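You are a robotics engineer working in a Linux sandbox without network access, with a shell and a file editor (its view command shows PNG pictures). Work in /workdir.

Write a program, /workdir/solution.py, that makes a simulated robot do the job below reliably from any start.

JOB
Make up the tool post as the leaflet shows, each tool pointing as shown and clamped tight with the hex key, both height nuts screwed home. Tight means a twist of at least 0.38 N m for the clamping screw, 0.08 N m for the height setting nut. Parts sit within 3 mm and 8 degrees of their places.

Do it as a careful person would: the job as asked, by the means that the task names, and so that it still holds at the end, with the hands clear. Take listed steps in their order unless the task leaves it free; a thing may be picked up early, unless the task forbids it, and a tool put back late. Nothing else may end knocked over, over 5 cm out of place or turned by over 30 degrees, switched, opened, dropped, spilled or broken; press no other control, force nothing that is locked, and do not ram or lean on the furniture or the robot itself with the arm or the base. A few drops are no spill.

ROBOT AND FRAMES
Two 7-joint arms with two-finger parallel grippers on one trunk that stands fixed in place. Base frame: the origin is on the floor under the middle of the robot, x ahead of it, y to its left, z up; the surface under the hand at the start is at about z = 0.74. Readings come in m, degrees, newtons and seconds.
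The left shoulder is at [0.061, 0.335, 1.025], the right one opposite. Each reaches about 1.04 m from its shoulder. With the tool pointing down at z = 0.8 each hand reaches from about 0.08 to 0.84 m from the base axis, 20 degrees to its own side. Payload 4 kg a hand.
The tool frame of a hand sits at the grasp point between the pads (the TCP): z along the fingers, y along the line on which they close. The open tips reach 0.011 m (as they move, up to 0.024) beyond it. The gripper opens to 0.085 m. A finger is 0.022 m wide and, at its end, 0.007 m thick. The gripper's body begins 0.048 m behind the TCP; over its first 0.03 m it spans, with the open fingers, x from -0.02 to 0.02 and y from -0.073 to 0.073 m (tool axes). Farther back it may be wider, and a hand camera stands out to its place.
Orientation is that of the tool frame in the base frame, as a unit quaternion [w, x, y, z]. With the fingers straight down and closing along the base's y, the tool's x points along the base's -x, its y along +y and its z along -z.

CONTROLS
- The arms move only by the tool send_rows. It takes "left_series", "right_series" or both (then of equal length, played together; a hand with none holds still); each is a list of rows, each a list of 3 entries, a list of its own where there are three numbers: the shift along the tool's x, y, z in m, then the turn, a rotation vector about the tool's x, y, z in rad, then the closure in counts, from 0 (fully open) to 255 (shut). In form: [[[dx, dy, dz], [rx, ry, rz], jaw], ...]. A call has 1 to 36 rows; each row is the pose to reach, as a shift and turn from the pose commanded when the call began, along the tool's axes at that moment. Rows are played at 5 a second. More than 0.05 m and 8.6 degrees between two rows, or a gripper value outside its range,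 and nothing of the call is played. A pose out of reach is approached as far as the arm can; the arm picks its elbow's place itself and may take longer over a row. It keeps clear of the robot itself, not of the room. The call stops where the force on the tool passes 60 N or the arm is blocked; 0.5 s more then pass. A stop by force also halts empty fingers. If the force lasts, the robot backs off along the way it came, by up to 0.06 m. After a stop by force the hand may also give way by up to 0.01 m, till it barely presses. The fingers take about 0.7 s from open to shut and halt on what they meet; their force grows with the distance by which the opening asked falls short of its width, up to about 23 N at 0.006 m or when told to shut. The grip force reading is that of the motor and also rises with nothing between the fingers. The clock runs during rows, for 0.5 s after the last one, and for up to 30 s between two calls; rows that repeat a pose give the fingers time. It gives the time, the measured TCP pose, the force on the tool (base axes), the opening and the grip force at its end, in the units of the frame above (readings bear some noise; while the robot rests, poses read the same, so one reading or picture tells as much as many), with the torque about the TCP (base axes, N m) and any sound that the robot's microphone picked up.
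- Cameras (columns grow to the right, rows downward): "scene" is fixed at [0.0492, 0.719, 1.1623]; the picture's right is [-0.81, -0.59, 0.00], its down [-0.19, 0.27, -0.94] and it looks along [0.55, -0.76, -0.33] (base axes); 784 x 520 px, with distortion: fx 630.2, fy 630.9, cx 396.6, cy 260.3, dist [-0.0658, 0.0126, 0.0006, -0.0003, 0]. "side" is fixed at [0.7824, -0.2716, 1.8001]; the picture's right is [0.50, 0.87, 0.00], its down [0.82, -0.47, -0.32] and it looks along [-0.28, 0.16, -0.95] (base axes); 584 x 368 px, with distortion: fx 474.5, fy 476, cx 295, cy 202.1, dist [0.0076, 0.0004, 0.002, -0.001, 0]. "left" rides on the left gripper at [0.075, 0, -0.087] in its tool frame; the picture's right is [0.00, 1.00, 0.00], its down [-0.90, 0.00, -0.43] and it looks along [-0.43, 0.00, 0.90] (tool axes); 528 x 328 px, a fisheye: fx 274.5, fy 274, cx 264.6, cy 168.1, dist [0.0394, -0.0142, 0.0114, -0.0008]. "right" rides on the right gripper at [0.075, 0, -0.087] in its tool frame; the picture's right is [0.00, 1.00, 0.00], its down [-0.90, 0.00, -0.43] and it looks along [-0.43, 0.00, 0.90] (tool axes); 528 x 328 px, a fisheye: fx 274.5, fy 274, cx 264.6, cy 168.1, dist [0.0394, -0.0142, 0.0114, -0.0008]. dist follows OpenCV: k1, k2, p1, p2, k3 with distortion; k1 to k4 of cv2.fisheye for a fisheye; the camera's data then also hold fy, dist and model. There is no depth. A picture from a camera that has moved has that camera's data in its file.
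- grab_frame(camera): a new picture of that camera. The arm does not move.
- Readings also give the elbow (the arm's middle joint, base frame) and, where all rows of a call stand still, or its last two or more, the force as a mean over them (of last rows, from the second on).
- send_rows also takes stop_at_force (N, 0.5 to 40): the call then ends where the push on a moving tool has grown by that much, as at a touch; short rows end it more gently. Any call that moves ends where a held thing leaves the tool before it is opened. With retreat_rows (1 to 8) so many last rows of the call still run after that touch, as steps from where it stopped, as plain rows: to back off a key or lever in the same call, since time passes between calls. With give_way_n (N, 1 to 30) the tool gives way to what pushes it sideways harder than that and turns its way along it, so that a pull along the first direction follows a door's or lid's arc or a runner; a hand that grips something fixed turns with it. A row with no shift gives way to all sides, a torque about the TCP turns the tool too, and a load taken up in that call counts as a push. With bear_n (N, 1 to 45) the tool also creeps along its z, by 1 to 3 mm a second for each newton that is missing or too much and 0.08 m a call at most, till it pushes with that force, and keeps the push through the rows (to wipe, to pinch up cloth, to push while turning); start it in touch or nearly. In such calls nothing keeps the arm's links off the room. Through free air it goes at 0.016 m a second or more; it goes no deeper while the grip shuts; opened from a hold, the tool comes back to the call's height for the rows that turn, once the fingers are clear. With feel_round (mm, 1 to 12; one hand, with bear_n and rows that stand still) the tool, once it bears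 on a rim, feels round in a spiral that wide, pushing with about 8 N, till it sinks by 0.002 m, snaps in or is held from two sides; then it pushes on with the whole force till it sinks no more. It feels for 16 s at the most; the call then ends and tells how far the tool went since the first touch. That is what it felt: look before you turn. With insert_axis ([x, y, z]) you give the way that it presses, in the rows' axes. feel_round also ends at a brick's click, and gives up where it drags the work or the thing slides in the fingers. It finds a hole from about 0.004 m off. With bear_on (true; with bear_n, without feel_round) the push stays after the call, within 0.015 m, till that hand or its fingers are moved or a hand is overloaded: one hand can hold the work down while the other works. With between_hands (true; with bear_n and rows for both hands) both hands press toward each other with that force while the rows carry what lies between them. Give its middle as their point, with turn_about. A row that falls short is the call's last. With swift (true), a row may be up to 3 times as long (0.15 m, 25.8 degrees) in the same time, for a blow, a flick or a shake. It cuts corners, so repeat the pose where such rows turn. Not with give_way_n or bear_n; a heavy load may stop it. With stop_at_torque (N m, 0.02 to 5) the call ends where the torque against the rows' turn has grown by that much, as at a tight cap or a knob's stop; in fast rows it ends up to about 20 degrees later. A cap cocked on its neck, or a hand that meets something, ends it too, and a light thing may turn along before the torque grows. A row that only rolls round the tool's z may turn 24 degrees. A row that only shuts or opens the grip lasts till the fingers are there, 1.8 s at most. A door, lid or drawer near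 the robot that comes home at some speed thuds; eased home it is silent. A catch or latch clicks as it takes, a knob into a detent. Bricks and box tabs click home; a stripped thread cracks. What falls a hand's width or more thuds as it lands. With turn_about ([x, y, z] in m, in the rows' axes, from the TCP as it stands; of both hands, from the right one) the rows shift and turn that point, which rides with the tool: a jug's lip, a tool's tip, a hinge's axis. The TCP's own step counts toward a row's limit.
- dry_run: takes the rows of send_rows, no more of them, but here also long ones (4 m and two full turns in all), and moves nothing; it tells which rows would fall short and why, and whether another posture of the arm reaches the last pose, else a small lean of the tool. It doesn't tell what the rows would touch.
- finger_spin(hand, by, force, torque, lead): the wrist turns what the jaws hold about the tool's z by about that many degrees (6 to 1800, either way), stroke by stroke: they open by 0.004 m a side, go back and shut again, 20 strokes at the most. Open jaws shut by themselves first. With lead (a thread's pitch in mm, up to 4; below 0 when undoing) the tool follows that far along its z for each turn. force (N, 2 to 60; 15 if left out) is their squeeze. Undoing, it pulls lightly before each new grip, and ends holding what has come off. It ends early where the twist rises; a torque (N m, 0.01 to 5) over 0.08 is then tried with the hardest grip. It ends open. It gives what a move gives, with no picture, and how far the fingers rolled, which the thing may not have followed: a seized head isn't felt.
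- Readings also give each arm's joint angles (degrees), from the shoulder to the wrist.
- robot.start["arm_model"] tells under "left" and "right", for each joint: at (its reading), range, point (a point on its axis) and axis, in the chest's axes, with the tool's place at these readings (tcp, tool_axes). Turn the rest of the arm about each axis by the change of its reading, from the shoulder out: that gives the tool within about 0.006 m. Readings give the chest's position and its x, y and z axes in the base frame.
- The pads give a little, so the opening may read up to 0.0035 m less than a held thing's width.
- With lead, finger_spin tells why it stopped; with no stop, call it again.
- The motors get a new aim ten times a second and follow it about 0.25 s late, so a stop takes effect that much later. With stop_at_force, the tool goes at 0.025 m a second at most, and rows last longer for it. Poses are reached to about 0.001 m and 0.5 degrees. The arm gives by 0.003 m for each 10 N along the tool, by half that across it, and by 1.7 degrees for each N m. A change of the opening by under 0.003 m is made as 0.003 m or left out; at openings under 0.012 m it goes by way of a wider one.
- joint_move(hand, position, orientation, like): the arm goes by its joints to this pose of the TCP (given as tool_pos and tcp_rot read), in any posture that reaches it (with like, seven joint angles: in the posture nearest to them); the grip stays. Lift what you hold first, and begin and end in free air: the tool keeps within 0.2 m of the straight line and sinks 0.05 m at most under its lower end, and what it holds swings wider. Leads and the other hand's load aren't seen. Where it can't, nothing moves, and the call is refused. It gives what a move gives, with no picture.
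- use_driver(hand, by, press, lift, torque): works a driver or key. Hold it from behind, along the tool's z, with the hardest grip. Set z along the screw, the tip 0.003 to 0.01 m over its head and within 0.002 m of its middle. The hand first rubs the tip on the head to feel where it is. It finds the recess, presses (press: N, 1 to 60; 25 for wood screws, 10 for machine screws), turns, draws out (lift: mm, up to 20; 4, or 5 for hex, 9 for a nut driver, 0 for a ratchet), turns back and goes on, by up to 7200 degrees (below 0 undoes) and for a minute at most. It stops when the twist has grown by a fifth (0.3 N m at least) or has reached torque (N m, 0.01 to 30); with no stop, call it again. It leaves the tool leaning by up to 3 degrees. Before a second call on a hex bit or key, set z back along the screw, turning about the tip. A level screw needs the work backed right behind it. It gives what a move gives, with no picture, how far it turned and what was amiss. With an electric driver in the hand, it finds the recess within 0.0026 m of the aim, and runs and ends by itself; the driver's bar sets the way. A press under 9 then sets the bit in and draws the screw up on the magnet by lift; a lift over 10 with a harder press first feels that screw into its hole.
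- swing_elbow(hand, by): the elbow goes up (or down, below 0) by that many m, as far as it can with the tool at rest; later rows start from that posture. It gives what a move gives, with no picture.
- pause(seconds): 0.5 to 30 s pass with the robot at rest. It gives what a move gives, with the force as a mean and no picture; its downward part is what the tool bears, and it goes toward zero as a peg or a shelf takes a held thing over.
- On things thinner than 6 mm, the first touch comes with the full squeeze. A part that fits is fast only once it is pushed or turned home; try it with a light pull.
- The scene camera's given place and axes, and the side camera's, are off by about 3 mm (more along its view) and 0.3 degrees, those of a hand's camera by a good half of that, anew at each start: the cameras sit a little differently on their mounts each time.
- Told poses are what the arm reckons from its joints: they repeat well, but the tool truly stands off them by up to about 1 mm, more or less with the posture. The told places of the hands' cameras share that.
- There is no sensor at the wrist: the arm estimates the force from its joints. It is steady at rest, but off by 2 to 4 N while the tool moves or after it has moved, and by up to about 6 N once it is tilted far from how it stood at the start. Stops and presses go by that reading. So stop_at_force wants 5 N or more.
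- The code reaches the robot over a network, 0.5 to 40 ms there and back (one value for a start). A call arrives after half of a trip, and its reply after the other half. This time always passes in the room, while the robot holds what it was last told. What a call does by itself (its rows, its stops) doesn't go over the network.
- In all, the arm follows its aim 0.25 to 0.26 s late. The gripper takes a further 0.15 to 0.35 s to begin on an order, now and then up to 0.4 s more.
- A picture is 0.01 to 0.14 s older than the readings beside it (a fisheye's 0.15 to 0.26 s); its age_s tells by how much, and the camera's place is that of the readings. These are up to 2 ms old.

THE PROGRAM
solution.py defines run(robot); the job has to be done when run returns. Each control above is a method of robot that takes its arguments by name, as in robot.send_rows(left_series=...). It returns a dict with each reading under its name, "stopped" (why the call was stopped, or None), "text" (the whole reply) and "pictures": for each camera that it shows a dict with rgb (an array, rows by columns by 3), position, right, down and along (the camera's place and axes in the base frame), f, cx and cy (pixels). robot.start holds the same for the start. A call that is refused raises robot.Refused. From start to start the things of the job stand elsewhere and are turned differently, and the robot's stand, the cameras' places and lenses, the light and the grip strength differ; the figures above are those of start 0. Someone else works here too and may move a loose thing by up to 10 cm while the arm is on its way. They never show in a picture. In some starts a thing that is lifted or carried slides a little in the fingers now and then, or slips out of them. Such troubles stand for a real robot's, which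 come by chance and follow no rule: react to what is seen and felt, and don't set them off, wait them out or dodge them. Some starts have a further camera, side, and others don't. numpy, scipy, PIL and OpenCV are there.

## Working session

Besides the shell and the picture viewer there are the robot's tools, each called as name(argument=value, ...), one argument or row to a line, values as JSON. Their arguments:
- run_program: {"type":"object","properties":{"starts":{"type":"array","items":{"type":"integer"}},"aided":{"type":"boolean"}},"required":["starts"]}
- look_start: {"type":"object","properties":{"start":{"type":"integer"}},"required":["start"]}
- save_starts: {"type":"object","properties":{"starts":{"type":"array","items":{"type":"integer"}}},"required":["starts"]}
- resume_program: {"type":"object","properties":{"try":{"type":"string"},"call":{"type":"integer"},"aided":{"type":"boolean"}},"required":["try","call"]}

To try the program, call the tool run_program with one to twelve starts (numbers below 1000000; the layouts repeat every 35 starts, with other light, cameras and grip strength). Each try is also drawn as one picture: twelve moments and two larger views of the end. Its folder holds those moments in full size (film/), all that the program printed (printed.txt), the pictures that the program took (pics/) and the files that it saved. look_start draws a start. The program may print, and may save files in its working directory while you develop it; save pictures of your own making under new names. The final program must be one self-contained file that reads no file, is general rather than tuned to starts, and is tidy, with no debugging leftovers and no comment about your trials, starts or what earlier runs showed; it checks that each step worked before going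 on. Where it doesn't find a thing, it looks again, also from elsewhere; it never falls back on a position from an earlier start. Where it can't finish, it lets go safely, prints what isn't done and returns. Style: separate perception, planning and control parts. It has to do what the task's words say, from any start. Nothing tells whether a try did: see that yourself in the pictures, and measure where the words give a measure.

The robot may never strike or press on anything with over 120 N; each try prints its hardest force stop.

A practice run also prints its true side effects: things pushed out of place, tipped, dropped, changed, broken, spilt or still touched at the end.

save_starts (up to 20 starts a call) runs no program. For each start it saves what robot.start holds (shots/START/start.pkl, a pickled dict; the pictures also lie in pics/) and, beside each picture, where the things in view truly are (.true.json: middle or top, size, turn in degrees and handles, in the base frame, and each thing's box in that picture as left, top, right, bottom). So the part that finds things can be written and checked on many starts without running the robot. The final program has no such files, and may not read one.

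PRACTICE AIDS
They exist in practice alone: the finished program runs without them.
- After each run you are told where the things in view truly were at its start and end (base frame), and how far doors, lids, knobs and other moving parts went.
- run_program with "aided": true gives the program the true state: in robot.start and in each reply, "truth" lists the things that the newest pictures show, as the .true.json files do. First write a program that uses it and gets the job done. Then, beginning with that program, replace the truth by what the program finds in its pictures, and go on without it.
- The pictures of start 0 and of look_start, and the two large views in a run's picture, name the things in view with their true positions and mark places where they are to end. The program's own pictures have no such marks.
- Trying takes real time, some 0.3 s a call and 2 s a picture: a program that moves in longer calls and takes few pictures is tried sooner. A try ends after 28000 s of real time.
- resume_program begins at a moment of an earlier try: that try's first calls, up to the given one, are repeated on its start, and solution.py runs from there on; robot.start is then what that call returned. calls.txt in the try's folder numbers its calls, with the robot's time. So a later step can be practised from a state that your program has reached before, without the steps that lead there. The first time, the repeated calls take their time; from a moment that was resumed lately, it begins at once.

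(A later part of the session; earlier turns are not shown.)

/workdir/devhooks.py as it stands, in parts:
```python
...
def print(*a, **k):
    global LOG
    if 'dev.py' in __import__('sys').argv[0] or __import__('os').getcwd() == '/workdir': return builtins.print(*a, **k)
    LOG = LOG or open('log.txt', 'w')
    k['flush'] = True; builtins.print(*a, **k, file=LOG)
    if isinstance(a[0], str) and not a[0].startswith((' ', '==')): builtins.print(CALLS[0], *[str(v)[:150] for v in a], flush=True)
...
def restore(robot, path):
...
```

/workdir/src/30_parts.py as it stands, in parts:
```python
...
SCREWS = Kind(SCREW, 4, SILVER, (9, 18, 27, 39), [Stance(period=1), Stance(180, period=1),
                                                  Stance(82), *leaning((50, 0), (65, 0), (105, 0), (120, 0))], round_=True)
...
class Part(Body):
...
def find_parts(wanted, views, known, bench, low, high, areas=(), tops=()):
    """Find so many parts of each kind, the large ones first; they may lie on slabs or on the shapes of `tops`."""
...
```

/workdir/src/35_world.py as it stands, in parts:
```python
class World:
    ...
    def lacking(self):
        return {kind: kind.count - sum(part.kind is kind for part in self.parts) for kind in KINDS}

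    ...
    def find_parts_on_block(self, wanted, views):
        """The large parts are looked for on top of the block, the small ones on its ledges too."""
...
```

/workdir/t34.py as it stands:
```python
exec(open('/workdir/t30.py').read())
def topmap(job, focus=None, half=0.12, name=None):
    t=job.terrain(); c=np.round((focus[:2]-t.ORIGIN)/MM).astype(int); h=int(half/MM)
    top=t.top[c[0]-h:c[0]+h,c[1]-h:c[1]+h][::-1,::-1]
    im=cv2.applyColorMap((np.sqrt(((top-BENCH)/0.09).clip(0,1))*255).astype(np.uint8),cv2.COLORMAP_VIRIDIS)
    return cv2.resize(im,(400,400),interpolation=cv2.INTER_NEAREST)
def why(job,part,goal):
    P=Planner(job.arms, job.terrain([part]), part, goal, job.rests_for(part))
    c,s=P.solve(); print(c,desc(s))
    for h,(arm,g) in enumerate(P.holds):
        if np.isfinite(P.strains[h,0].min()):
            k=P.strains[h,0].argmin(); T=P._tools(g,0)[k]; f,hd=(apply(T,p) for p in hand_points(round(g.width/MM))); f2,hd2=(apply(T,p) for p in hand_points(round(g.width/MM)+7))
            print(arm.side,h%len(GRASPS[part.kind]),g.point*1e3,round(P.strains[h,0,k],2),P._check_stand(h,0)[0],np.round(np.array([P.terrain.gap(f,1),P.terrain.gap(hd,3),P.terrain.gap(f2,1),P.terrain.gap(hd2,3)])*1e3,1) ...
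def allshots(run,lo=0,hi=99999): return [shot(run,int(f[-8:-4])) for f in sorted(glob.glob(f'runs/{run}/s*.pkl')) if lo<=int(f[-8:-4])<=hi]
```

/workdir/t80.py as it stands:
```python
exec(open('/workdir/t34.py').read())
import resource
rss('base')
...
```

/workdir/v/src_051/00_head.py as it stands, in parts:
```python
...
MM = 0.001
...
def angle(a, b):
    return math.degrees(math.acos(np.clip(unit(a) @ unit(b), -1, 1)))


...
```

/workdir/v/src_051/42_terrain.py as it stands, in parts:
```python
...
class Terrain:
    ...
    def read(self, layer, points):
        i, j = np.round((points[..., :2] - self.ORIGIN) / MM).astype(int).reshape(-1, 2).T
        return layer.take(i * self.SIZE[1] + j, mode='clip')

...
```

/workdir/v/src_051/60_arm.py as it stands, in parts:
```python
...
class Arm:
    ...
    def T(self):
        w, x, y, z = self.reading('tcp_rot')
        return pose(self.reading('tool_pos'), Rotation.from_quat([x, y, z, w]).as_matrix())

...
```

```bash
cd /workdir && cat src/32_key.py src/35_world.py src/70_crew.py
```

```text
class DarkLines:
    """A grid in space that tells where the views agree on a dark line as thin as the key."""

    CELL = 2.5 * MM

    def __init__(self, views, others, low, high):
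        self.low = low
        points = np.stack(np.meshgrid(*map(np.arange, low, high, [self.CELL] * 3), indexing='ij'), -1)
        darks = [self._darkness(view, points) for view in views]
        total = sum(dark.astype(np.float32) for dark in darks)
        likely = total >= min(1.2, total.max())
        spots, seen = points[likely], []
        for view in views:
            pixels = view.project(spots)
            fresh = ndimage.map_coordinates(view.fresh, pixels.T[::-1], order=0).astype(np.float32)
            seen.append(fresh * view.contains(pixels) * ~view.hidden(spots, others))
        worth = sum(dark[likely] * clear for dark, clear in zip(darks, seen)) / (sum(seen) + 0.7)
        solid = np.zeros(likely.shape, bool)
        for body in others:
            for sheet, filled in zip(points, solid):
                near = np.linalg.norm(sheet - body.middle, axis=-1) < body.shape.radius + 0.002
                filled[near] |= body.depth(sheet[near]) < 0.0012 if near.any() else False
        self.worth = np.zeros(likely.shape, np.float32)
        self.worth[likely] = worth = worth * ~solid[likely]
        self.peaks = spots[np.argsort(-worth)[:800]]
        roofed = np.logical_or.accumulate(solid[..., ::-1], -1)[..., ::-1] & ~solid    # where the key would be out of sight
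        self.worth[roofed] = self.worth[roofed].clip(0.4)

    @staticmethod
    def _darkness(view, points):
        size = int(0.02 * view.focal[0] / np.linalg.norm(view.eye - points.mean((0, 1, 2)))) | 1
        disc = cv2.getStructuringElement(cv2.MORPH_ELLIPSE, (size, size))
        lines = np.clip(cv2.morphologyEx(view.tint[..., 0], cv2.MORPH_BLACKHAT, disc) / 0.6, 0, 1)
        lines = cv2.GaussianBlur(lines, (0, 0), size / 16)
        return np.array([view.sample(lines, pixels) * view.contains(pixels) for pixels in map(view.project, points)], np.float16)

    def at(self, points):
        return ndimage.map_coordinates(self.worth, np.moveaxis((points - self.low) / self.CELL, -1, 0), order=1)

    def bars(self, length, count):
        """The darkest straight stretches of a length, well apart: the middle and the direction of each."""
        pairs = self.peaks[np.random.default_rng(0).integers(len(self.peaks), size=(6000, 2))]
        pairs = pairs[abs(np.linalg.norm(pairs[:, 1] - pairs[:, 0], axis=1) - 0.6 * length) < 0.4 * length]
        ways = unit(pairs[:, 1] - pairs[:, 0])
        lines = pairs.mean(1)[:, None] + np.linspace(-length, length, 61)[:, None] * ways[:, None]
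        scores = ndimage.uniform_filter1d(self.at(lines), 30, mode='constant')
        middles, scores = lines[np.arange(len(lines)), scores.argmax(1)], scores.max(1)
        while count and scores.any():
            k, count = scores.argmax(), count - 1
            yield middles[k], ways[k]
            scores[(np.linalg.norm(np.cross(middles - middles[k], ways[k]), axis=1) < 0.005) & (abs(ways @ ways[k]) > 0.98)] = 0


def key_guesses(lines):
    """Poses of the key whose long arm lies along a dark line, the darkest first, and no two alike."""
    guesses, taken = [], []
    for (middle, way), sign in itertools.product(lines.bars(0.084, 6), BOTH):
        poses = [pose(middle, frame(sign * way, [3, 5, 7])) @ pose(-slide * MM * Z, rot(Z, roll))
                 for slide in range(12, 75, 3) for roll in range(0, 360, 10)]
        scores = lines.at(np.array([apply(T, KEY_LINE) for T in poses])).mean(1)
        guesses.append((scores.max(), poses[scores.argmax()]))
    for score, T in sorted(guesses, key=lambda guess: -guess[0]):
        if score > 0.35 and all(np.linalg.norm(apply(T - other, KEY_LINE), axis=1).max() > 0.01 for other in taken):
            taken.append(T)
    return taken


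def find_key(views, others, bench, low, high, areas):
    """The key, however it lies or leans between two corners; None if the views do not show it."""
    for view in views:
        view.discount(others, areas, [body.shape for body in others])
    keys, size = [], high[:2] - low[:2]
    tiles = np.ceil(size / 0.27)
    for tile in np.ndindex(*tiles.astype(int)):
        middle = np.r_[low[:2] + size * (np.array(tile) + 0.5) / tiles, bench]
        near = [view for view in views if np.linalg.norm((view.eye - middle)[:2]) < 0.33]
        lines = DarkLines(near, others, middle - [0.165, 0.165, 0], middle + [0.165, 0.165, 0.13]) if len(near) > 1 else None
        for T in key_guesses(lines)[:6] if lines else ():
            key = Part(KEYS, T)
            key.views = best_views(views, key, 5, others)
            locate(key, key.views, others, bench)
            key.evidence = agreement(key, key.views, others)[1]
            key.worth = key.match + 0.5 * lines.at(apply(key.T, KEY_LINE)).mean() - 0.1 * (not borne(key, others, bench, 0.004))
            keys.append(key)
    note('key fits', [(float(round(k.worth, 2)), float(round(k.match, 2)), round(k.evidence), np.round(k.middle / MM).tolist()) for k in keys])
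    keys = [key for key in keys if key.match > 0.55 and key.worth > 0.8 and key.evidence > 30]
    return max(keys, key=lambda key: key.worth + key.evidence / 500, default=None)


class World:
    """What is known of the bench and the things on it."""

    def __init__(self, bench):
        self.bench, self.front = bench, None
        self.block, self.leaflet, self.fixtures, self.parts = None, None, [], []
        self.home = None        # where the block stood at first
        self.key_home = None    # where the key belongs

    def lacking(self):
        return {kind: kind.count - sum(part.kind is kind for part in self.parts) for kind in KINDS}

    def bounds(self):
        """The corners of the part of the bench that belongs to the job."""
        return self.home[:3, 3] - [0.3, 0.55, 0], self.home[:3, 3] + [0.26, 0.55, 0]

    def move_block(self, T):
        for part in self.parts:
            if part.seat:
                part.T = T @ inverse(self.block.T) @ part.T
        self.block.T = T

    def track_block(self, view):
        """Follow small moves of the block; tells whether the picture shows it."""
        block = Body(BLOCK, self.block.T)
        refit(block, [view], (2, 2, 0.01), (0.01, 0.01, 1), self.parts, (6, 4, 2.5, 1.5), slack=0.2)
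        self.block.match = block.match
        if block.match > 0.45:
            self.move_block(block.T)
        return block.match > 0.45

    @property
    def rest(self):
        return next((body for body in self.fixtures if body.shape is REST), None)

    def note_key_home(self, key):
        """Take the key's pose as its place, unless it has left its rest since it was first seen."""
        if self.key_home is None or self.rest is None or np.linalg.norm(key.middle - self.rest.middle) < 0.028:
            self.key_home = key.T

    def bodies(self, but=()):
        return [b for b in (self.block, *self.fixtures, *self.parts) if b and b not in but]

    def obstacles(self, but=()):
        return self.bodies(but) + ([self.leaflet, Body(LEAFLET_STAND, self.leaflet.T)] if self.leaflet else [])

    def blind_areas(self):
        """The leaflet and the floor before the bench, where no part is to be looked for."""
        areas = [np.array([(self.front + 0.003 - x, y, self.bench) for x, y in ((0, -1), (0, 1), (0.4, 1), (0.4, -1))])]
        if self.leaflet:
            edges = (-0.002 * LEAFLET_UP, 0.3 * LEAFLET_UP, 0.2 * X)
            areas += [apply(self.leaflet.T, [a - 0.222 * Y, a + 0.222 * Y, b + 0.222 * Y, b - 0.222 * Y])
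                      for a, b in itertools.combinations(edges, 2)]
        return areas

    def around(self, offset, half):
        """Cells of the bench about a spot given from the block."""
        cells = self.block.T[:3, 3] + offset + grid_points((-half, half), (-half, half), 0.003, 0).reshape(-1, 3)
        cells[:, 2] = self.bench
        return cells

    def find_block(self, views, near):
        relief = Relief(views, self.bench, near - 0.16, near + 0.16)
        cells = near + grid_points((-0.04, 0.04), (-0.04, 0.04), 0.002, 0).reshape(-1, 3)
        block = find_fixture(relief, views, BLOCK, cells, range(-30, 31))
        if block:
            self.move_block(shifted(block.T, (self.block.T - block.T)[2, 3] * Z))
        return block is not None

    def find_fixtures(self, views):
        middle = self.block.T[:3, 3]
        relief = Relief(views, self.bench, middle - [0.33, 0.45, 0], middle + [0.2, 0.45, 0], 15)
        self.front = relief.front_edge(middle[0] - 0.2)
        boards = [find_fixture(relief, views, BOARDS[side], self.around([-0.05, side * 0.245, 0], 0.07), range(-25, 26),
                               [self.block]) for side in BOTH]
        self.fixtures = [board for board in boards if board]
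        cells = relief.cells([BOARD_TOP], WOOD, -1)
        cells = cells[(cells[:, 0] > self.front) & outside(cells, self.bodies(), 0.02)]
        rest = find_fixture(relief, views, REST, cells, range(180), self.bodies()) if len(cells) else None
        self.fixtures += [rest] if rest else []

    def find_leaflet(self, views):
        middle = self.block.T[:3, 3]
        relief = Relief(views, self.bench, middle - [0, 0.33, 0], middle + [0.35, 0.33, 0])
        self.leaflet = find_fixture(relief, views, LEAFLET, self.around([0.17, 0, 0], 0.1), range(-25, 26), self.bodies())

    def follow_fixture(self, body, views):
        """Take a fixture's place afresh from the views, also if it has been moved."""
        others, middle, yaw = self.bodies([body]), body.T[:3, 3], round(heading(body.T[:3, 0]))
        refit(body, best_views(views, body, 5), (1.5, 1.5, 0.01), (0.01, 0.01, 1), others, (7, 4, 2.5, 1.5))
        if body.match < 0.55:
            cells = middle + grid_points((-0.1, 0.1), (-0.1, 0.1), 0.003, 0).reshape(-1, 3)
            found = find_fixture(Relief(views, self.bench, middle - 0.25, middle + 0.25, 15), views, body.shape, cells,
                                 range(yaw - 25, yaw + 26), others)
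            note('fixture', body.match, found and (found.match, (found.T - body.T)[:3, 3] / MM))
            if found and found.match > body.match + 0.1:
                body.T = found.T

    def find_parts(self, wanted, views, low, high, but=()):
        return find_parts(wanted, views, self.bodies(but), self.bench, np.maximum(low[:2], [self.front, -1]), high,
                          self.blind_areas())

    def find_parts_on_block(self, wanted, views):
        """The large parts are looked for on top of the block, the small ones on its ledges too."""
        middle, half, tops = self.block.T[:3, 3], np.array([0.1, 0.14, 0]), (BLOCK, HOLDER, TOOL)
        found = find_parts({kind: count for kind, count in wanted.items() if kind not in SMALL}, views, self.bodies(),
                           self.bench + (BLOCK_TOP - BOARD_TOP + 0.4) * MM, middle - half, middle + half, tops=tops)
        known = [*self.bodies(), *found]
        for view in views:
            view.discount(known, tops=tops)
        points = apply(self.block.T, grid_points((-0.045, 0.05), (-0.075, 0.08), 0.03, 0).reshape(-1, 3))
        for kind in (kind for kind in SMALL if wanted[kind]):
            parts = filter(None, (find_small([kind], views, point, known, self.bench) for point in points))
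            found += sorted(parts, key=lambda part: -part.worth)[:1]
        return found


def calibrate(block, views):
    """Fit the block and the camera's seat on the hand to views of the block from several sides."""
    block_moves, seat = Freedom(block.T, (5, 5, 0.7), (0.1, 0.1, 3)), Freedom(None, (1.5, 1.5, 2.5), 0.3)
    adjust([Link(block, view, [block_moves], [seat, Freedom(None, 0.3, 0.03)]) for view in views], (7, 5, 3, 2, 1.5))
    return seat.local


class Scout:
    """Both arms and what they know: moving about freely, and looking for things."""

    def __init__(self, robot):
        readings = dict(robot.start)
        self.robot, self.arms = robot, [Arm(robot, side, readings) for side in ('left', 'right')]
        self.world, self.searches = World(BENCH), 0

    def other(self, arm):
        return self.arms[arm is self.arms[0]]

    def arm_near(self, point):
        return self.arms[bool(point[1] < 0)]

    def terrain(self, but=()):
        return Terrain(self.world.obstacles([*but, *(arm.held for arm in self.arms)]), BENCH, self.world.front)

    def park(self, arm):
        """Take a hand aside, and turn its arm over if the shoulder is bent the awkward way."""
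        if np.abs(arm.T - arm.stand).max() > 0.02:
            arm.travel(arm.stand, self.terrain())
        joints = arm.reading('joint angles')
        if joints[1] < -3 or abs(joints[0]) > 120:
            arm.untangle()

    def go(self, arm, goal, width=None):
        """Bring one hand to a pose, with the other out of its way."""
        self.park(self.other(arm))
        arm.travel(goal, self.terrain(), width)

    def view_from(self, arm, choices):
        """A picture from the easiest of some poses, given with their costs; None if none is within reach."""
        width = None if arm.held else 0.08
        terrain, load = self.terrain(), load_of(arm, width)
        costs = arm.reach.strain([T for T, _ in choices]) + [cost for _, cost in choices]
        for k in np.argsort(costs)[:np.isfinite(costs).sum()]:
            T = choices[k][0]
            if terrain.gap(apply(T, load), 12) > 0.015 and plan_route(arm, T, terrain, width):
                self.go(arm, T, width)
                return arm.look()
        return None

    def close_views(self, arm, target, count, distance=0.17, facing=None, part=None):
        """Pictures of one spot from places well apart; with `facing`, from that side; with a part, where it shows best."""
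        poses = [(camera_pose(target, azimuth, dip, distance + more), abs(dip - 68) / 60 + 25 * more)
                 for azimuth in range(0, 360, 20) for dip in (45, 55, 65, 75, 90, 105, 120) for more in (0, 0.025, 0.06)]
        if facing is not None:
            poses = [(T, cost + 6 * max(0.0, 0.6 + (T @ CAMERA)[:3, 2] @ facing)) for T, cost in poses]
        if part:
            hidden = self.terrain([part]).screened(apply(part.T, thin(part.shape.skin, 0.008)),
                                                   np.array([(T @ CAMERA)[:3, 3] for T, _ in poses]))
            poses = [(T, cost + 5 * share) for (T, cost), share in zip(poses, hidden)]
        views = []
        for _ in range(count):
            turns = abs(arm.reach.posture([T for T, _ in poses])[2] - arm.roll) / 400
            repeats = [sum(3 * max(0, 1 - np.linalg.norm((T @ CAMERA)[:3, 3] - view.eye) / 0.09) for view in views)
                       for T, _ in poses]
            view = self.view_from(arm, [(T, cost + turn + repeat) for (T, cost), turn, repeat in zip(poses, turns, repeats)])
            views += [view] if view else []
        return views

    def overhead_views(self, arm, spots, height):
        views = [self.view_from(arm, [(camera_pose([x, y, BENCH], azimuth, dip, height), abs(dip - 90) / 30 + (azimuth != 180))
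                                      for azimuth in (180, 90, 270, 0) for dip in (60, 75, 90, 100, 110, 120)])
                 for x, y in spots]
        return [view for view in views if view]

    def sweep(self, arm, middle, height=0.28):
        """Pictures from above of the arm's half of the bench."""
        ys = [middle[1] + arm.sign * (0.065 + 0.13 * k) for k in range(4)]
        return self.overhead_views(arm, [(middle[0] - 0.15 + 0.03 * (-1) ** k, y) for k, y in enumerate(ys[::-1])]
                                   + [(middle[0] + 0.05 - 0.03 * (-1) ** k, y) for k, y in enumerate(ys)], height)

    def survey(self):
        """Find the block, the cameras' true seats, the fixtures and the loose parts."""
        world = self.world = World(BENCH)
        for arm in self.arms:
            self.park(arm)
        views = self.survey_block(self.glimpse_block())
        world.home = world.block.T
        world.find_fixtures(views)
        world.find_leaflet(views)
        world.parts = world.find_parts(world.lacking(), views, *world.bounds())
        for key in (part for part in world.parts if part.kind is KEYS):
            world.note_key_home(key)
        note('survey', {k.name: n for k, n in world.lacking().items() if n}, len(world.fixtures), world.block.T[:3, 3] / MM)

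    def glimpse_block(self):
        """Roughly where the block stands, from the first pictures or else from new ones."""
        middle = spot_block([View(picture) for picture in self.robot.start['pictures'].values()], BENCH)
        if middle is None:
            middle = spot_block([view for arm in self.arms for view in self.overhead_views(
                arm, [(x, arm.sign * 0.1) for x in (0.5, 0.62)], 0.42)], BENCH)
        if middle is None:
            raise Trouble('the block is not to be seen')
        return middle + 0.012 * X

    def survey_block(self, middle):
        """Look over the bench and round the block; finds the block and the cameras' seats, and gives the views of the bench."""
        world = self.world
        world.block, world.leaflet = Body(BLOCK, pose(middle)), Body(LEAFLET, pose(middle + 0.1 * X))
        views, rounds = [], []
        for arm in self.arms:
            arm.mount = np.eye(4)
            views += self.sweep(arm, middle)
            rounds.append([self.view_from(arm, [
                (camera_pose(middle + 0.06 * Z, azimuth + aside, dip, 0.2), abs(aside) / 100 + abs(dip - 70) / 100)
                for dip in (65, 75, 85, 95, 105) for aside in (0, -20, 20)]) for azimuth in (70, 140, 220, 290)])
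        if not world.find_block(views, middle):
            raise Trouble('the block is not to be seen')
        for arm, round_ in zip(self.arms, rounds):
            own = [view for view in views if view.arm is arm]
            arm.mount = calibrate(world.block, [view for view in round_ if view] + best_views(own, world.block, 2))
            for view in own:
                view.T = view.told @ arm.mount
        return views

    def loose(self):
        return [part for part in self.world.parts if not part.seat and all(arm.held is not part for arm in self.arms)]

    def look_over(self, views, low, high):
        """Between two corners, look for the parts that are lacking, and for those that the views do not show in their places."""
        world, doubtful = self.world, []
        for body in world.fixtures:
            if between(body.middle, low, high):
                world.follow_fixture(body, views)
        for part in (part for part in self.loose() if between(part.middle, low, high)):
            others = world.bodies([part])
            if agreement(part, best_views(views, part, 4, others), others)[0] < 0.8 * part.kind.seen:
                note('gone', part.kind.name, part.middle / MM)
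                doubtful.append(part)
        world.parts = [part for part in world.parts if part not in doubtful]
        found = world.find_parts(world.lacking(), views, low, high)
        world.parts += found
        for part in doubtful:
            if world.lacking()[part.kind] and all(overlap(part, other) < 0.002 for other in found):
                world.parts.append(part)
        note('found', [(p.kind.name, p.middle / MM, round(p.match, 2)) for p in found], {k.name: n for k, n in world.lacking().items() if n})

    def search_near(self, point, radius):
        arm = self.arm_near(point)
        spots = [(point + radius / 2 * level(a))[:2] for a in (45, 135, 225, 315)]
        views = self.overhead_views(arm, spots, 0.16 + radius / 2)
        views += self.close_views(arm, np.r_[point[:2], BENCH], 2, 0.16 + radius / 2)
        self.look_over(views, point - radius, point + radius)

    def search_block(self):
        """Look for lacking parts on top of the block, from other places each time."""
        self.searches += 1
        world, middle = self.world, self.world.block.T[:3, 3]
        spots = [(middle + 0.075 * level(137 * self.searches + 72 * k) - 0.015 * X)[:2] for k in range(5)]
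        found = world.find_parts_on_block(world.lacking(), self.overhead_views(self.arm_near(middle), spots, 0.27))
        world.parts += found
        note('found on block', [(p.kind.name, p.middle / MM, round(p.match, 2)) for p in found])

    def search_all(self):
        """Look over the whole bench again, each time from other places."""
        self.searches += 1
        middle = self.world.home[:3, 3] + 0.04 * level(137 * self.searches)
        self.look_over([view for arm in self.arms for view in self.sweep(arm, middle, 0.23)], *self.world.bounds())

    def look_for(self, part, everywhere):
        """Look for a missing part about its last place. A fitted one that is nowhere else is to be checked again."""
        world = self.world
        known = [p for p in world.parts if p is not part]
        world.parts = list(known)

        def finds():
            return [p for p in self.loose() if p.kind is part.kind and p not in known]

        def in_seat(found, seat):
            place = world.block.T @ seat.T
            return np.linalg.norm(found.middle - apply(place, found.shape.middle)) < 0.004 and angle(found.T[:3, 2], Z) < 8

        try:
            self.search_near(part.middle, 0.13)
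            if not finds() and (everywhere or not part.seat) and np.linalg.norm((part.middle - world.block.middle)[:2]) < 0.16:
                self.search_block()
                world.parts = [p for p in world.parts if not (part.seat and p in finds() and in_seat(p, part.seat))]
            if everywhere and all(found.match < 0.55 for found in finds()):
                doubtful = finds()
                world.parts = [p for p in world.parts if p not in doubtful]
                self.search_all()
                world.parts += doubtful * (not finds())
            for found in finds():
                if np.linalg.norm(found.middle - part.middle) < 0.008:
                    found.failures = part.failures
                if part.seat:
                    self.inspect(self.arm_near(found.middle), found)
        finally:
            if part.seat and not any(found.views for found in finds()):
                world.parts = [p for p in world.parts if p not in finds()] + [part]

    def inspect(self, arm, part):
        """Fit a part to close views; a tool whose insert does not show in them is looked at from both sides too."""
        views, others = self.close_views(arm, part.middle, 2, part=part), self.world.bodies([part])
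        before = part.middle    # dev
        locate(part, views, others, BENCH)
        if part.kind is TOOLS and part.match > TOOLS.seen and insert_shows(part, views, others) < 0.7:
            across = unit(np.cross(part.T[:3, 0], Z))
            views += [view for sign in BOTH for view in self.close_views(arm, part.middle, 1, facing=sign * across)]
            settle_tool(part, views, others)
            refine(part, views, others, BENCH)
        note('inspect', part.kind.name, (part.middle - before) / MM, part.match, view=views[0], bodies=[part])
        if part.match < part.kind.seen:
            raise Missing(part)
        part.views = views

    def sight(self, view):
        """Take the block's place afresh from a picture by the hand that is to work on it."""
        before = self.world.block.T    # dev
        found = self.world.track_block(view)
        note('block', (self.world.block.T - before)[:3, 3] / MM, self.world.block.match, view=view, bodies=[self.world.block, *self.world.parts])
        if not found:
            self.find_block_again(self.world.block.T[:3, 3])
            raise Trouble('the block was not where it had been')

    def find_block_again(self, point):
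        arm = self.arm_near(point)
        views = self.overhead_views(arm, [(point + [x, y, 0])[:2] for x in (-0.09, 0) for y in (-0.06, 0.06)], 0.3)
        point = spot_block(views, BENCH)
        if point is None or not self.world.find_block(views, point):
            raise Trouble('the block is not to be seen')
```

```bash
cd /workdir && cat t30.py && cat t80.py && cat devhooks.py inject.py && nproc && free -g
```

```text
exec(open('/workdir/dev.py').read())
true_things=truth
exec(open('/workdir/devhooks.py').read())
def shot(run,n):
    d=pickle.load(open(f'/workdir/runs/{run}/s%04d.pkl'%n,'rb')); v=View(d['pic'],d['mount'],[Body(finger_screen(round(d['width']/MM)),d['T'])]); v.tool=d['T']; v.side=d['side']; return v
exec(open('/workdir/t34.py').read())
import resource
rss('base')
run='050_start24'
job=restore(None,run+'/'+sorted(os.path.basename(f)[:-6] for f in glob.glob(f'runs/{run}/*.state'))[1]); w=job.world
views=allshots(run,0,job and CALLS[0]); print(len(views)); rss('views')
w.find_block(views[:8]+views[12:20],w.block.T[:3,3]); rss('block')
views=views[:8]+views[12:20]; old=w.parts
w.parts=[]; w.find_fixtures(views); rss("f"); w.find_leaflet(views); rss('fixtures')
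f=w.find_parts(w.lacking(),views,*w.bounds()); print(len(f)); rss('parts')
print([round(min(np.linalg.norm(p.middle-q.middle) for q in old)*1e3,1) for p in f])


import pickle, time, os, re
np.set_printoptions(precision=2, suppress=True, linewidth=200)
_call = Arm.call
import builtins
LOG = None
def print(*a, **k):
    global LOG
    if 'dev.py' in __import__('sys').argv[0] or __import__('os').getcwd() == '/workdir': return builtins.print(*a, **k)
    LOG = LOG or open('log.txt', 'w')
    k['flush'] = True; builtins.print(*a, **k, file=LOG)
    if isinstance(a[0], str) and not a[0].startswith((' ', '==')): builtins.print(CALLS[0], *[str(v)[:150] for v in a], flush=True)
def verdict(job):
    if job.world.home is None or 'truth' not in job.robot.start: return
    seen = {}
    for arm in job.arms:
        try: views = job.close_views(arm, job.world.block.middle, 1, 0.26)
        except Trouble: continue
        for v in views:
            for t in v.truth or []: seen[t['name'], tuple(np.round(t['centre'], 2))] = t
    job.let_be()
    block = [t for t in seen.values() if 'block' in t['name']]
    spindles = [t for t in seen.values() if 'spindle' in t['name'] and abs(t['centre'][2] - 0.81) < 0.01]
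    B = job.world.block.T
    if block: B = pose([*block[0]['centre'][:2], BENCH], B[:3, :3])
    elif len(spindles) == 2: B = pose([*np.mean([t['centre'][:2] for t in spindles], 0), BENCH], B[:3, :3])
    out = []
    for seat in SEATS[2:]:
        c = apply(B @ seat.T, seat.kind.shape.corners); c = (c.min(0) + c.max(0)) / 2
        ts = [t for t in seen.values() if seat.kind.name in t['name'] and ('holder' in t['name']) == (seat.kind is HOLDERS) and 'board' not in t['name']]
        t = min(ts, key=lambda t: np.linalg.norm(t['centre'] - c), default=None)
        if t is None: out.append(seat.name[4:] + ' unseen'); continue
        d = (t['centre'] - c) @ B[:3, :3] / MM
        turn = 0 if seat.kind.round else min(abs(wrap(t['yaw'] - heading((B @ T)[:3, 0]) - {TOOLS: 90}.get(seat.kind, 0))) for T in seat.poses) if seat.kind is not SPINDLES else abs((t['yaw'] - heading(B[:3, 0])) % 60 - 30)
        if np.linalg.norm(d) > 2.2 or turn > 5 or t['tilt'] > 3: out.append('%s %s turn %d tilt %d' % (seat.name[4:], np.round(d, 1), turn, t['tilt']))
    print('VERDICT', 'fine' if not out else out, 'wall', round(time.time() - T0))
SHOTS = []
CALLS = [0]
T0 = time.time()
def look(self, name=''):
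    r = self.robot.grab_frame(camera=self.side); pic = r['pictures'][self.side]
    CALLS[0] += 1
    pickle.dump({'pic': pic, 'side': self.side, 'T': self.T, 'width': self.width, 'name': name, 'mount': self.mount}, open('s%04d.pkl' % CALLS[0], 'wb'))
    v = self.view(pic); v.number = CALLS[0]; v.truth = r.get('truth')
    return v
def call(self, control, **a):
    CALLS[0] += 1
    try:
        return _call(self, control, **a)
    except Trouble as e:
        if 'refused' in str(e): CALLS[0] -= 1
        raise
    finally:
        r = self.readings
        ex = [l for l in r['text'].split('\n') if l and not l.startswith(('left_', 'right_', 'chest', 't:')) and 'joints allow' not in l]
        ex = [l.split('; the commanded')[0].replace('the force on the tool changed by as much as was asked', 'force') for l in ex]
        if ex: print('  #', CALLS[0], r.get('t'), control, ex, self.force)
Arm.look, Arm.call = look, call
GLOBALS = {'block': BLOCK, 'rest': REST, 'leaflet': LEAFLET, 'L': BOARDS[1], 'R': BOARDS[-1], **{'shape ' + k.name: k.shape for k in KINDS}, **{'kind ' + k.name: k for k in KINDS},
           **{s.name: s for s in SEATS}, **{f'grasp {k.name} {i}': g for k in KINDS for i, g in enumerate(GRASPS[k])}}
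CLASSES = {c.__name__: c for c in (Job, Arm, World, Body, Part, Reach, Grasp)}
def save(job, name, step=None):
    ids = {id(v): k for k, v in GLOBALS.items()}; ids[id(job.robot)] = 'robot'; ids.update({id(c): 'class ' + n for n, c in CLASSES.items()}); ids[id(job.arms[0].readings)] = 'readings'
    class P(pickle.Pickler):
        def persistent_id(self, o): return 'view' if isinstance(o, View) else ids.get(id(o))
    with open(name + '.state', 'wb') as f: P(f).dump((job, CALLS[0], step, {k: v for k, v in job.arms[0].readings.items() if k not in ('pictures', 'truth')}))
def restore(robot, path):
    readings = {}
    class U(pickle.Unpickler):
        def persistent_load(self, k): return {'robot': robot, 'view': None, 'readings': readings}[k] if k in ('robot', 'view', 'readings') else CLASSES[k[6:]] if k.startswith('class ') else GLOBALS[k]
    job, CALLS[0], step, old = U(open('/workdir/runs/' + path + '.state', 'rb')).load()
    readings.update(old)
    if robot: readings.update(robot.start)
    for p in job.world.parts: p.views = []
    job.step = step
    for a in job.arms: a.stand = pose([0.42, a.sign * 0.52, 1.05], rot(Z, a.sign * 130) @ DOWN)
    if not hasattr(job.world, 'key_home'): job.world.key_home = getattr(job, 'key_home', None); job.key_used = job.world.key_home is not None
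    return job
def resume(robot, path, last=None):
    job = restore(robot, path)
    names = [n for n, _ in job.steps()]
    if last:
        steps = job.steps()[:names.index(last) + 1]; job.steps = lambda: steps
    job.carry_out(names.index(job.step))
    if not last: verdict(job)
def show(view, bodies, name, half=None, size=400):
    uv = view.project(apply(bodies[0].T, bodies[0].shape.corners)); c = (uv.min(0) + uv.max(0)) / 2; h = half or max((uv.max(0) - uv.min(0)).max() / 2 * 1.5, 30)
    s = size / 2 / h; M = np.array([[s, 0, size / 2 - s * c[0]], [0, s, size / 2 - s * c[1]]])
    im = cv2.warpAffine(view.rgb[:, :, ::-1].copy(), M, (size, size), flags=cv2.INTER_CUBIC); im = (255 * (im / 255.) ** 0.7).astype(np.uint8)
    for b in bodies[:1] + [b for b in bodies[1:] if np.linalg.norm(b.middle - bodies[0].middle) < 0.12]:
        t = Trace(b, view, 2, [o for o in bodies if o is not b])
        for p, k in zip(t.pixels, t.match()): cv2.circle(im, tuple(np.round((s * (p - c) + size / 2) * 16).astype(int).tolist()), 14, (0, int(255 * k), int(255 * (1 - k))), -1, cv2.LINE_AA, 4)
    cv2.putText(im, '%d %s' % (CALLS[0], name), (3, 14), 0, 0.5, (0, 255, 255), 1)
    cv2.imwrite('o%04d_%s.jpg' % (CALLS[0], name.replace(' ', '_')), im)
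def desc(steps): return ' | '.join('%s %s g%d tilt%d'%(s.action,s.arm.side[0],[k for k in GRASPS.values() if s.grasp in k][0].index(s.grasp),angle((s.T@s.grasp.T)[:3,2],-Z))+(' @%s'%np.round(s.T[:3,3],2) if s.action in('put','pass') else '') for s in steps)
def note(name, *values, view=None, bodies=(), steps=None, job=None):
    if job:
        drift(job)
        print('==', CALLS[0], *values, 't', job.arms[0].readings['t'], 'wall', round(time.time() - T0), 'cpu', round(time.process_time()), flush=True)
        steps = vars(job).pop('steps', None)
        if values[0] in dict(job.steps()): save(job, 'c%04d' % CALLS[0], values[0])
        if steps: job.steps = steps
        return
    if view is not None and getattr(view, 'truth', None) and name != 'block':
        b = bodies[0]; c = apply(b.T, b.shape.corners); c = (c.min(0) + c.max(0)) / 2
        ts = [t for t in view.truth if {'ends': 'tool'}.get(b.shape.name, b.shape.name) in t['name'] and ('holder' in t['name']) == (b.shape.name == 'holder') and 'board' not in t['name']]
        if ts:
            t = min(ts, key=lambda t: np.linalg.norm(t['centre'] - c))
            values = (*values, 'TRUE', (t['centre'] - c) / MM, 'yaw', t['yaw'], round(heading(b.T[:3, 0])), 'tilt', t['tilt'], round(angle(b.T[:3, 2], Z), 1))
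    print('  ', CALLS[0], name, *[round(float(v), 2) if isinstance(v, (float, np.floating)) else v for v in values], desc(steps) if steps else '', flush=True)
    if view is not None: show(view, bodies, name)
def truth(arm, name, radius=0.12):
    r = arm.robot.grab_frame(camera=arm.side); CALLS[0] += 1
    for t in r.get('truth') or []:
        if name in t['name'] and np.linalg.norm(np.array(t['centre'][:2]) - arm.T[:2, 3]) < radius: print('   truth', t['name'], t['centre'], t['yaw'], t['tilt'])
def nearest(w, kind, xy):
    return min((p for p in w.parts if p.kind is kind), key=lambda p: np.linalg.norm(p.middle[:2] - xy))
def rel(crew, T): return (inverse(crew.world.block.T) @ T)[:3, 3] / MM
def at(crew, x, y, z, yaw=0): return crew.world.block.T @ pose(np.array([x, y, z]) * MM, rot(Z, yaw))
DRIFT = {}
def drift(job, label=''):
    if job.world.home is None or 'truth' not in job.robot.start: return
    seen = job.robot.grab_frame(camera='scene').get('truth') or []; CALLS[0] += 1
    block = [t for t in seen if 'block' in t['name']]
    if not block: return
    B = pose([*block[0]['centre'][:2], BENCH], job.world.block.T[:3, :3]); out = []
    now = {'block': np.r_[(B - job.world.home)[:3, 3] / MM, block[0]['yaw']]}
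    for part in job.world.parts:
        seat = part.seat
        if not seat: continue
        c = apply(B @ seat.T, seat.kind.shape.corners); c = (c.min(0) + c.max(0)) / 2
        ts = [t for t in seen if seat.kind.name in t['name'] and ('holder' in t['name']) == (seat.kind is HOLDERS) and 'board' not in t['name']]
        t = min(ts, key=lambda t: np.linalg.norm(t['centre'] - c), default=None)
        if t is None or np.linalg.norm(t['centre'] - c) > 0.03: continue
        turn = 0 if seat.kind.round else (t['yaw'] - block[0]['yaw'] + 30) % 60 - 30 if seat.kind is SPINDLES else (t['yaw'] - block[0]['yaw'] + 45) % 90 - 45
        now[seat.name[4:]] = np.r_[(t['centre'] - c) @ B[:3, :3] / MM, turn]
        if k not in DRIFT or abs(v - DRIFT[k])[:3].max() > 0.7 or abs(v - DRIFT[k])[3] > 1.5:
            DRIFT[k] = v; out.append('%s %s' % (k, np.round(v, 1)))
    if out: print('  ', CALLS[0], 'DRIFT', label, '; '.join(out))
FORCE = False

# Practice only: let go of a part on purpose now and then, to exercise the recovery.
_rng = np.random.default_rng()
DROP = {'t': None, 'key': int(_rng.choice(5, p=[0.12, 0.22, 0.22, 0.22, 0.22])), 'pick': int(_rng.integers(1, 17)), 'keys': 0, 'picks': 0}
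_pick, _withdraw, _call2 = Job.pick, Job.withdraw_key, Arm.call
def _arm_drop(job, lo, hi): DROP['t'] = job.arms[0].readings['t'] + _rng.uniform(lo, hi)
def pick(self, arm, part, grasp):
    _pick(self, arm, part, grasp)
    if part.kind is KEYS:
        if DROP['key'] == 0: DROP['key'] = -1; _arm_drop(self, 0, 6)
    else:
        DROP['picks'] += 1
        if DROP['picks'] == DROP['pick']: _arm_drop(self, 0, 6)
def withdraw_key(self, arm, key, axis):
    _withdraw(self, arm, key, axis); DROP['keys'] += 1
    if DROP['keys'] == DROP['key']: _arm_drop(self, 0, 5)
def call2(self, control, **a):
    name = self.side + '_series'
    if DROP['t'] is not None and self.held and list(a) == [name] and len(a[name]) > 1 and a[name][0][2] == SHUT:
        k = max(0, int((DROP['t'] - self.readings['t']) / 0.2))
        if k < len(a[name]):
            DROP['t'] = None; part, self.held = self.held, None
            rows = a[name][:k] + [[r[0], r[1], jaw_for(self.width + 0.01)] for r in (a[name][k:] + a[name][-1:] * 3)[:3]]
            _call2(self, control, **{name: rows[-36:] if len(rows) <= 36 else rows[:36]})
            self.set_jaw(jaw_for(self.width + 0.01)); self.set_jaw(SHUT)
            if self.width > 0.002: self.set_jaw(jaw_for(0.06)); self.move(0.03 * Z); self.set_jaw(SHUT)
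            part.T = self.T @ self.grip
            print('INJECTED drop of', part.kind.name, np.round(part.middle, 3).tolist())
            raise Missing(part)
    return _call2(self, control, **a)
Job.pick, Job.withdraw_key, Arm.call = pick, withdraw_key, call2
2
               total        used        free      shared  buff/cache   available
Mem:               3           0           3           0           0           3
Swap:              0           0           0
```

```bash
cd /workdir && cat src/72_handling.py src/90_job.py
```

```text
class Porter(Scout):
    """Fetching parts: picking, putting down, and handing over."""

    def gauge(self, arm, *views):
        """Measure how the part sits in the fingers, and notice if it has slid.

        A hand's own camera sees a long part edge on, and cannot tell that; the other hand's can.
        """
        part, views = arm.held, views or [arm.look()]
        across = views[0].arm is not arm
        others = self.world.bodies([part]) + [Body(hand_shape(round(arm.width / MM)), arm.T)] * across
        held = (part, arm.T, arm.grasp, arm.first_grip, views, others)
        best = gauge_grip(*held, (1.2, 0.7, 1.0), 1.5) if across else gauge_grip(*held)
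        if best.match < 0.65 and (across or part.kind not in (TOOLS, KEYS)):
            slid = gauge_slide(*held)
            note('slid?', best.match, slid.match)
            if slid.match > best.match + 0.12:
                best, arm.first_grip = slid, inverse(arm.T) @ slid.T
        change = inverse(arm.T) @ best.T @ inverse(arm.grip)    # dev
        note('gauge', (apply(change, apply(arm.grip, part.shape.middle)) - apply(arm.grip, part.shape.middle)) / MM, np.degrees(rotvec(change[:3, :3])), best.match, view=views[0], bodies=[best, *others[-1:]])
        part.T, part.match, arm.grip = best.T, best.match, inverse(arm.T) @ best.T

    def pick(self, arm, part, grasp):
        """Take a last look from just above, and take the part; in a shallow grasp the fingers go on until they touch."""
        terrain, planned = self.terrain([part]), part.T
        goal = planned @ grasp.T
        slack = min((0.016, 0.011, SLACK), key=lambda s: min(terrain.crowding(goal, grasp.width, grasp.width + s), 9 - s))
        up, deeper = -downhill(goal), 0.002 * grasp.shallow
        part.failures[grasp] += 1
        self.go(arm, shifted(goal, 0.035 * up), grasp.width + slack)
        view, others = arm.look(), self.world.bodies([part])
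        views, part.views = [view, *part.views], []
        refine(part, views, others, BENCH)
        refit(part, [view], (0.6, 0.6, 0.1), (0.1, 0.1, 1), others, (4, 2.5, 1.5), slack=0.05)
        part.T = min(labellings(part.kind, part.T), key=lambda T: np.abs(T - planned).sum())
        note('hover', (part.T @ grasp.T - goal)[:3, 3] / MM, part.match, view=view, bodies=[part])
        if part.match < 0.85 * part.kind.seen:
            raise Missing(part)
        left = arm.push(shifted(part.T @ grasp.T, -deeper * up), 7 if deeper else 12, step=0.02)
        if left > 0.0025 + deeper or not arm.take(part, grasp):
            note('missed', (arm.T - part.T @ grasp.T)[:3, 3] / MM, arm.width / MM, arm.force)
            arm.set_jaw(jaw_for(grasp.width + slack))
            arm.move(0.04 * up)
            raise Trouble(f'the fingers did not get hold of the {part.kind.name}')
        note('took', arm.width / MM, grasp.width / MM, arm.reading('grasp_force'), left / MM - deeper / MM)
        out = terrain.way_out(apply(part.T, part.shape.skin), arm.T[:3, 3]) * (part.kind in (TOOLS, KEYS))
        if out.any():
            arm.move(0.002 * Z + out, step=0.005, stop_at_force=15)
        arm.play([shifted(arm.T, z * MM * Z) for z in (2, 5, 9, 13, 17, 22, 28, 38, 50, 50, 50)])
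        self.gauge(arm)
        part.failures[grasp] -= 1

    def put_down(self, arm, T):
        self.go(arm, arm.carrying(shifted(T, 0.025 * Z)))
        self.gauge(arm)
        arm.glide(arm.carrying(shifted(T, 0.006 * Z)), step=0.01)
        arm.push(arm.carrying(shifted(T, -0.5 * MM * Z)), 6, step=0.002)
        arm.held.T = T
        arm.release()
        arm.play([shifted(arm.T, z * MM * Z) for z in (4, 10, 20, 40)])

    def set_down(self, arm):
        """Lower what is held on a free spot by touch alone and let go; it then has to be looked for."""
        part = arm.held
        T = plan_set_down(arm, self.terrain(), self.free_spots(part))
        if T is None:
            raise Trouble(f'there is no room to put the {part.kind.name} down')
        self.go(arm, shifted(T, 0.028 * Z))
        arm.push(shifted(arm.T, -0.045 * Z), 6)
        arm.release(0.014)
        arm.play([shifted(arm.T, z * MM * Z) for z in (4, 10, 20, 40)])
        part.failures.clear()
        raise Missing(part)

    def hand_over(self, taker, grasp, T):
        giver = self.other(taker)
        part = giver.held
        self.go(giver, giver.carrying(T))
        goal = part.T @ grasp.T
        aside = unit(np.cross(np.cross(goal[:3, 2], giver.T[:3, 2]), goal[:3, 2]))
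        taker.travel(shifted(goal @ pose(-0.07 * Z), 0.05 * aside), self.terrain(), grasp.width + 0.03)
        views = [taker.look()]
        taker.glide(goal @ pose(-0.055 * Z), step=0.02, rest=2)
        self.gauge(giver, *views, taker.look())
        taker.set_jaw(jaw_for(grasp.width + 0.014))
        taker.glide(part.T @ grasp.T @ pose(-0.045 * Z), step=0.02)
        if part.match < part.kind.seen or taker.push(part.T @ grasp.T, 12, step=0.02) > 0.002 or not taker.take(part, grasp):
            taker.set_jaw(jaw_for(grasp.width + 0.014))
            taker.glide(taker.T @ pose(-0.07 * Z), step=0.02)
            raise Trouble(f'the {part.kind.name} could not be handed over')
        note('took', taker.width / MM, grasp.width / MM, taker.force, giver.force)
        giver.release(0.014)
        giver.glide(giver.T @ pose(-0.07 * Z), step=0.02)
        self.gauge(taker)

    def free_spots(self, part, keep_clear=()):
        world = self.world
        terrain = Terrain([*world.obstacles([part]), *keep_clear], BENCH, world.front)
        middle = world.home[:3, 3]
        return terrain.free_spots([world.front, middle[1] - 0.48], middle + [0.1, 0.48, 0], FOOTPRINTS[part.kind], 10)

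    def rests_for(self, part, keep_clear=()):
        """Where a part may be put down for a while: the key on its rest, either way up, the others on free spots."""
        if part.kind is KEYS:
            return [self.world.key_home @ turned(np.eye(4), rot(Z, turn), 0.016 * X) for turn in (0, 180)]
        return [shifted(resting(part.shape, rot(Z, yaw) @ rotation, 0), spot)
                for spot in self.free_spots(part, keep_clear) for rotation in RESTS[part.kind] for yaw in range(0, 360, 30)]

    def spare(self, kind, point):
        """The part of a kind that is in a hand, or else the loose one nearest to a point."""
        for search in (lambda: None, self.search_all, self.search_block):
            search()
            parts = [part for part in self.world.parts if part.kind is kind and not part.seat]
            if parts:
                return min(parts, key=lambda part: np.linalg.norm(part.middle - point) + (part in self.loose()))
        raise Trouble(f'no {kind.name} is to be seen')

    def bring(self, part, goal):
        """Get a part into a grasp that can take it to its goal; gives that last step.

        A part with no such way is taken as best can be and laid in the open, or else pushed there.
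        """
        for _ in range(10):
            holder = next((arm for arm in self.arms if arm.held is part), None)
            if holder and holder.grasp not in GRASPS[part.kind]:
                self.set_down(holder)
            cost, steps = Planner(self.arms, self.terrain([part]), part, goal, self.rests_for(part)).solve()
            note('plan', part.kind.name, cost, steps=steps)
            step = steps[0] if steps else None
            if holder and not step:
                self.set_down(holder)
            elif step and step.action == 'place':
                return step
            elif step and step.action == 'pass':
                self.hand_over(step.arm, step.grasp, step.T)
            elif step and step.action == 'put':
                self.put_down(step.arm, step.T)
            elif not part.views:
                self.inspect(step.arm if step else self.arm_near(part.middle), part)
            else:
                self.take_up(part, step)
        raise Trouble(f'the {part.kind.name} did not get into the right grasp')

    def take_up(self, part, step):
        """Pick a part up as planned; after two failures in a makeshift grasp, and after one more push it elsewhere.

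        A makeshift grasp also serves for a small part that leans at a slant which the pictures leave in doubt.
        """
        failures, terrain = sum(part.failures.values()), self.terrain([part])
        if failures >= 2 or not step:
            step = plan_makeshift(self.arms, part, terrain) if failures < 3 else None
            note('makeshift', step and (step.arm.side, step.grasp.point / MM, (step.T @ step.grasp.T)[:3, 2], step.grasp.cost))
        elif part.kind in SMALL and part.match < 0.6 and flat_pose(part, self.world.fixtures, BENCH) is None:
            step = plan_makeshift(self.arms, part, terrain) or step
            note('askew', step.grasp in GRASPS[part.kind])
        if not step:
            self.push_free(part)
        part.T = step.T
        self.pick(step.arm, part, step.grasp)

    def push_free(self, part):
        """Push a part that the fingers cannot get at into the open; it then has to be looked for again."""
        part.failures.clear()
        push = plan_push(self.arms, part, self.terrain([part]), self.terrain())
        if push and not socketed(part.T, self.world.fixtures):
            arm, start, shift, drag = push
            self.go(arm, shifted(start, 0.035 * Z), 0.0)
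            arrived = arm.push(start, 8, step=0.01) < 0.004
            if arrived and drag:
                arm.play([shifted(arm.T, t * shift) for t in np.linspace(-0.4, 1, 20).clip(0)], bear_n=4)
            elif arrived:
                arm.push(shifted(arm.T, shift), 10)
                arm.move(-0.003 * unit(shift))
            note('pushed', drag, shift / MM, (arm.T - start)[:3, 3] / MM)
            arm.move(0.04 * Z)
        raise Missing(part)

    def lay_aside(self, part, keep_clear=()):
        step = self.bring(part, Goal(self.rests_for(part, keep_clear), resting_leads(part.kind)))
        self.put_down(step.arm, step.T)

    def upright(self, arm, tips, width, yaws=range(0, 360, 15), but=()):
        """The easiest pose that has the fingers straight down with their tips at a point."""
        poses = [pose(tips + tip_reach(width / MM) * MM * Z, rot(Z, yaw) @ DOWN) for yaw in yaws]
        terrain = self.terrain(but)
        costs = arm.reach.strain(poses) + abs(arm.reach.posture(poses)[2] - arm.roll) / 400
        return poses[np.argmin(costs + [min(terrain.crowding(T, width), 9) for T in poses])]

    def feel_height(self, arm, top, force=8):
        """Press the shut fingers on a spot of the tool post; tells by how much it stands higher than it should.

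        The arm misjudges its own height a little, so what seems off is compared with the top of the block.
        """
        error = self.touch(arm, top, force)
        if 0.0012 < abs(error) < 0.005:
            x, y, _ = np.sign(apply(inverse(self.world.block.T), top) - 0.01 * X)
            error -= np.clip(self.touch(arm, apply(self.world.block.T, np.array([29 * x, 29 * y, BLOCK_TOP]) * MM), force), -0.003, 0.003)
        return error

    def touch(self, arm, top, force):
        goal = self.upright(arm, top + 0.014 * Z, 0)
        self.go(arm, goal, 0.0)
        arm.push(shifted(goal, -0.019 * Z), force, step=0.003)
        error = arm.T[2, 3] - goal[2, 3] + 0.014
        note('height', error / MM, arm.force)
        arm.glide(goal, step=0.01)
        return error


class Job(Mover):
    """The leaflet's steps in their order, each tried again when it goes wrong."""

    def steps(self):
        fit = {PLUNGERS: self.fit_plunger, SPINDLES: self.fit_spindle, HOLDERS: self.fit_holder, TOOLS: self.fit_tool,
               SCREWS: self.fit_screw, NUTS: self.fit_nut}
        fitting = [(f'fit {seat.name}', functools.partial(fit[seat.kind], seat)) for seat in SEATS]
        return [('find the things', self.survey), ('draw the block within reach', self.draw_in), *fitting[:-2],
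                *[(f'tighten {seat.name}', functools.partial(self.tighten, seat)) for seat in SCREW_SEATS],
                ('put the key back', self.return_key), *fitting[-2:],
                *[(f'check {seat.name}', functools.partial(self.fit_spindle, seat)) for seat in SPINDLE_SEATS],
                ('put the block back', self.push_back)]

    def attempt(self, name, action, tries=10):
        """Tells whether the action got done."""
        trouble = None
        for failures in range(tries):
            note('STEP', name, failures, job=self)
            try:
                if trouble:
                    self.recover(trouble, failures)
                action()
                return True
            except Trouble as error:
                print(f'{name}: {error}')
                trouble = error
        return False

    def recover(self, trouble, failures):
        if isinstance(trouble, Missing):
            self.presume_seated(trouble.part)
            self.look_for(trouble.part, failures > 1)
        elif failures % 2 == 0 and self.world.home is not None:
            self.empty_hands()
            if failures % 4 == 0:
                self.search_all()

    def empty_hands(self):
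        """Put down what is held; where that fails, it may not sit in the fingers as it is thought to."""
        try:
            for arm in self.arms:
                if arm.held and arm.held.kind is KEYS:
                    self.return_key()
                elif arm.held:
                    self.lay_aside(arm.held)
        except Trouble:
            for arm in self.arms:
                if arm.held:
                    self.set_down(arm)
            raise

    def let_be(self):
        """Put down whatever is held, see that the block is in its place, and take both hands away."""
        if any(arm.held for arm in self.arms):
            self.attempt('put down what is held', self.empty_hands, 2)
        if self.world.home is not None and not any(arm.held for arm in self.arms):
            self.attempt('leave the block in its place', self.push_back, 1)
        for arm in self.arms:
            self.attempt(f'take the {arm.side} hand away', functools.partial(self.park, arm), 2)

    def carry_out(self, first=0):
        steps = self.steps()[first:]
        while steps and self.attempt(*steps[0]):
            steps.pop(0)
        self.let_be()
        print('Not done: ' + ', '.join(name for name, _ in steps) if steps else 'The tool post is made up.')


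def run(robot):
    Job(robot).carry_out()
```

```bash
cd /workdir && cat > t86.py <<'EOF'
exec(open('/workdir/t34.py').read())
import resource
Part.snug=False
CASES=[('051_start28/c0579',580,631,[0.698,0.215,0.75]),('051_start32/c0500',501,554,[0.547,-0.403,0.751]),('051_start25/c0546',567,581,[0.621,-0.057,0.813])]
for state,lo,hi,true in CASES[int(sys.argv[1])::2]:
    true=np.array(true); job=restore(None,state); w=job.world; views=allshots(state.split('/')[0],lo,hi)
    w.parts=[b for b in w.parts if not(b.kind is SCREWS and not b.seat and np.linalg.norm((b.middle-true)[:2])<0.1)]
    print(state,len(views),{k.name:n for k,n in w.lacking().items() if n})
    t=time.process_time()
    f=w.find_parts_on_block(w.lacking(),views) if true[2]>0.8 else w.find_parts(w.lacking(),views,true-0.13,true+0.13)
    print('  %.1f s'%(time.process_time()-t),[(p.kind.name,np.round((p.middle-true)/MM,1),round(p.match,2),round(angle(p.T[:3,2],Z))) for p in f], resource.getrusage(resource.RUSAGE_SELF).ru_maxrss//1024)
EOF
(python3 t86.py 0 > v/o0 2>&1 & python3 t86.py 1 > v/o1 2>&1; python3 t80.py >> v/o1 2>&1; wait); cat v/o0 v/o1
```

```text
051_start28/c0579 16 {'screw': 1}
  5.0 s [('screw', array([ 1.6,  0.1, -0.7]), np.float64(0.65), 105)] 229
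051_start25/c0546 5 {}
  0.5 s [] 229
051_start32/c0500 16 {'screw': 1}
  4.7 s [('screw', array([0.5, 1. , 0.8]), np.float64(0.45), 54)] 228
base 95 95 1
24
views 162 162 1
block 254 229 4
f 264 230 8
fixtures 264 259 10
15
parts 336 238 63
[np.float64(1.0), np.float64(2.2), np.float64(1.2), np.float64(1.0), np.float64(1.6), np.float64(2.0), np.float64(0.7), np.float64(0.7), np.float64(1.4), np.float64(1.0), np.float64(1.7), np.float64(0.6), np.float64(1.0), np.float64(1.7), np.float64(1.3)]
```

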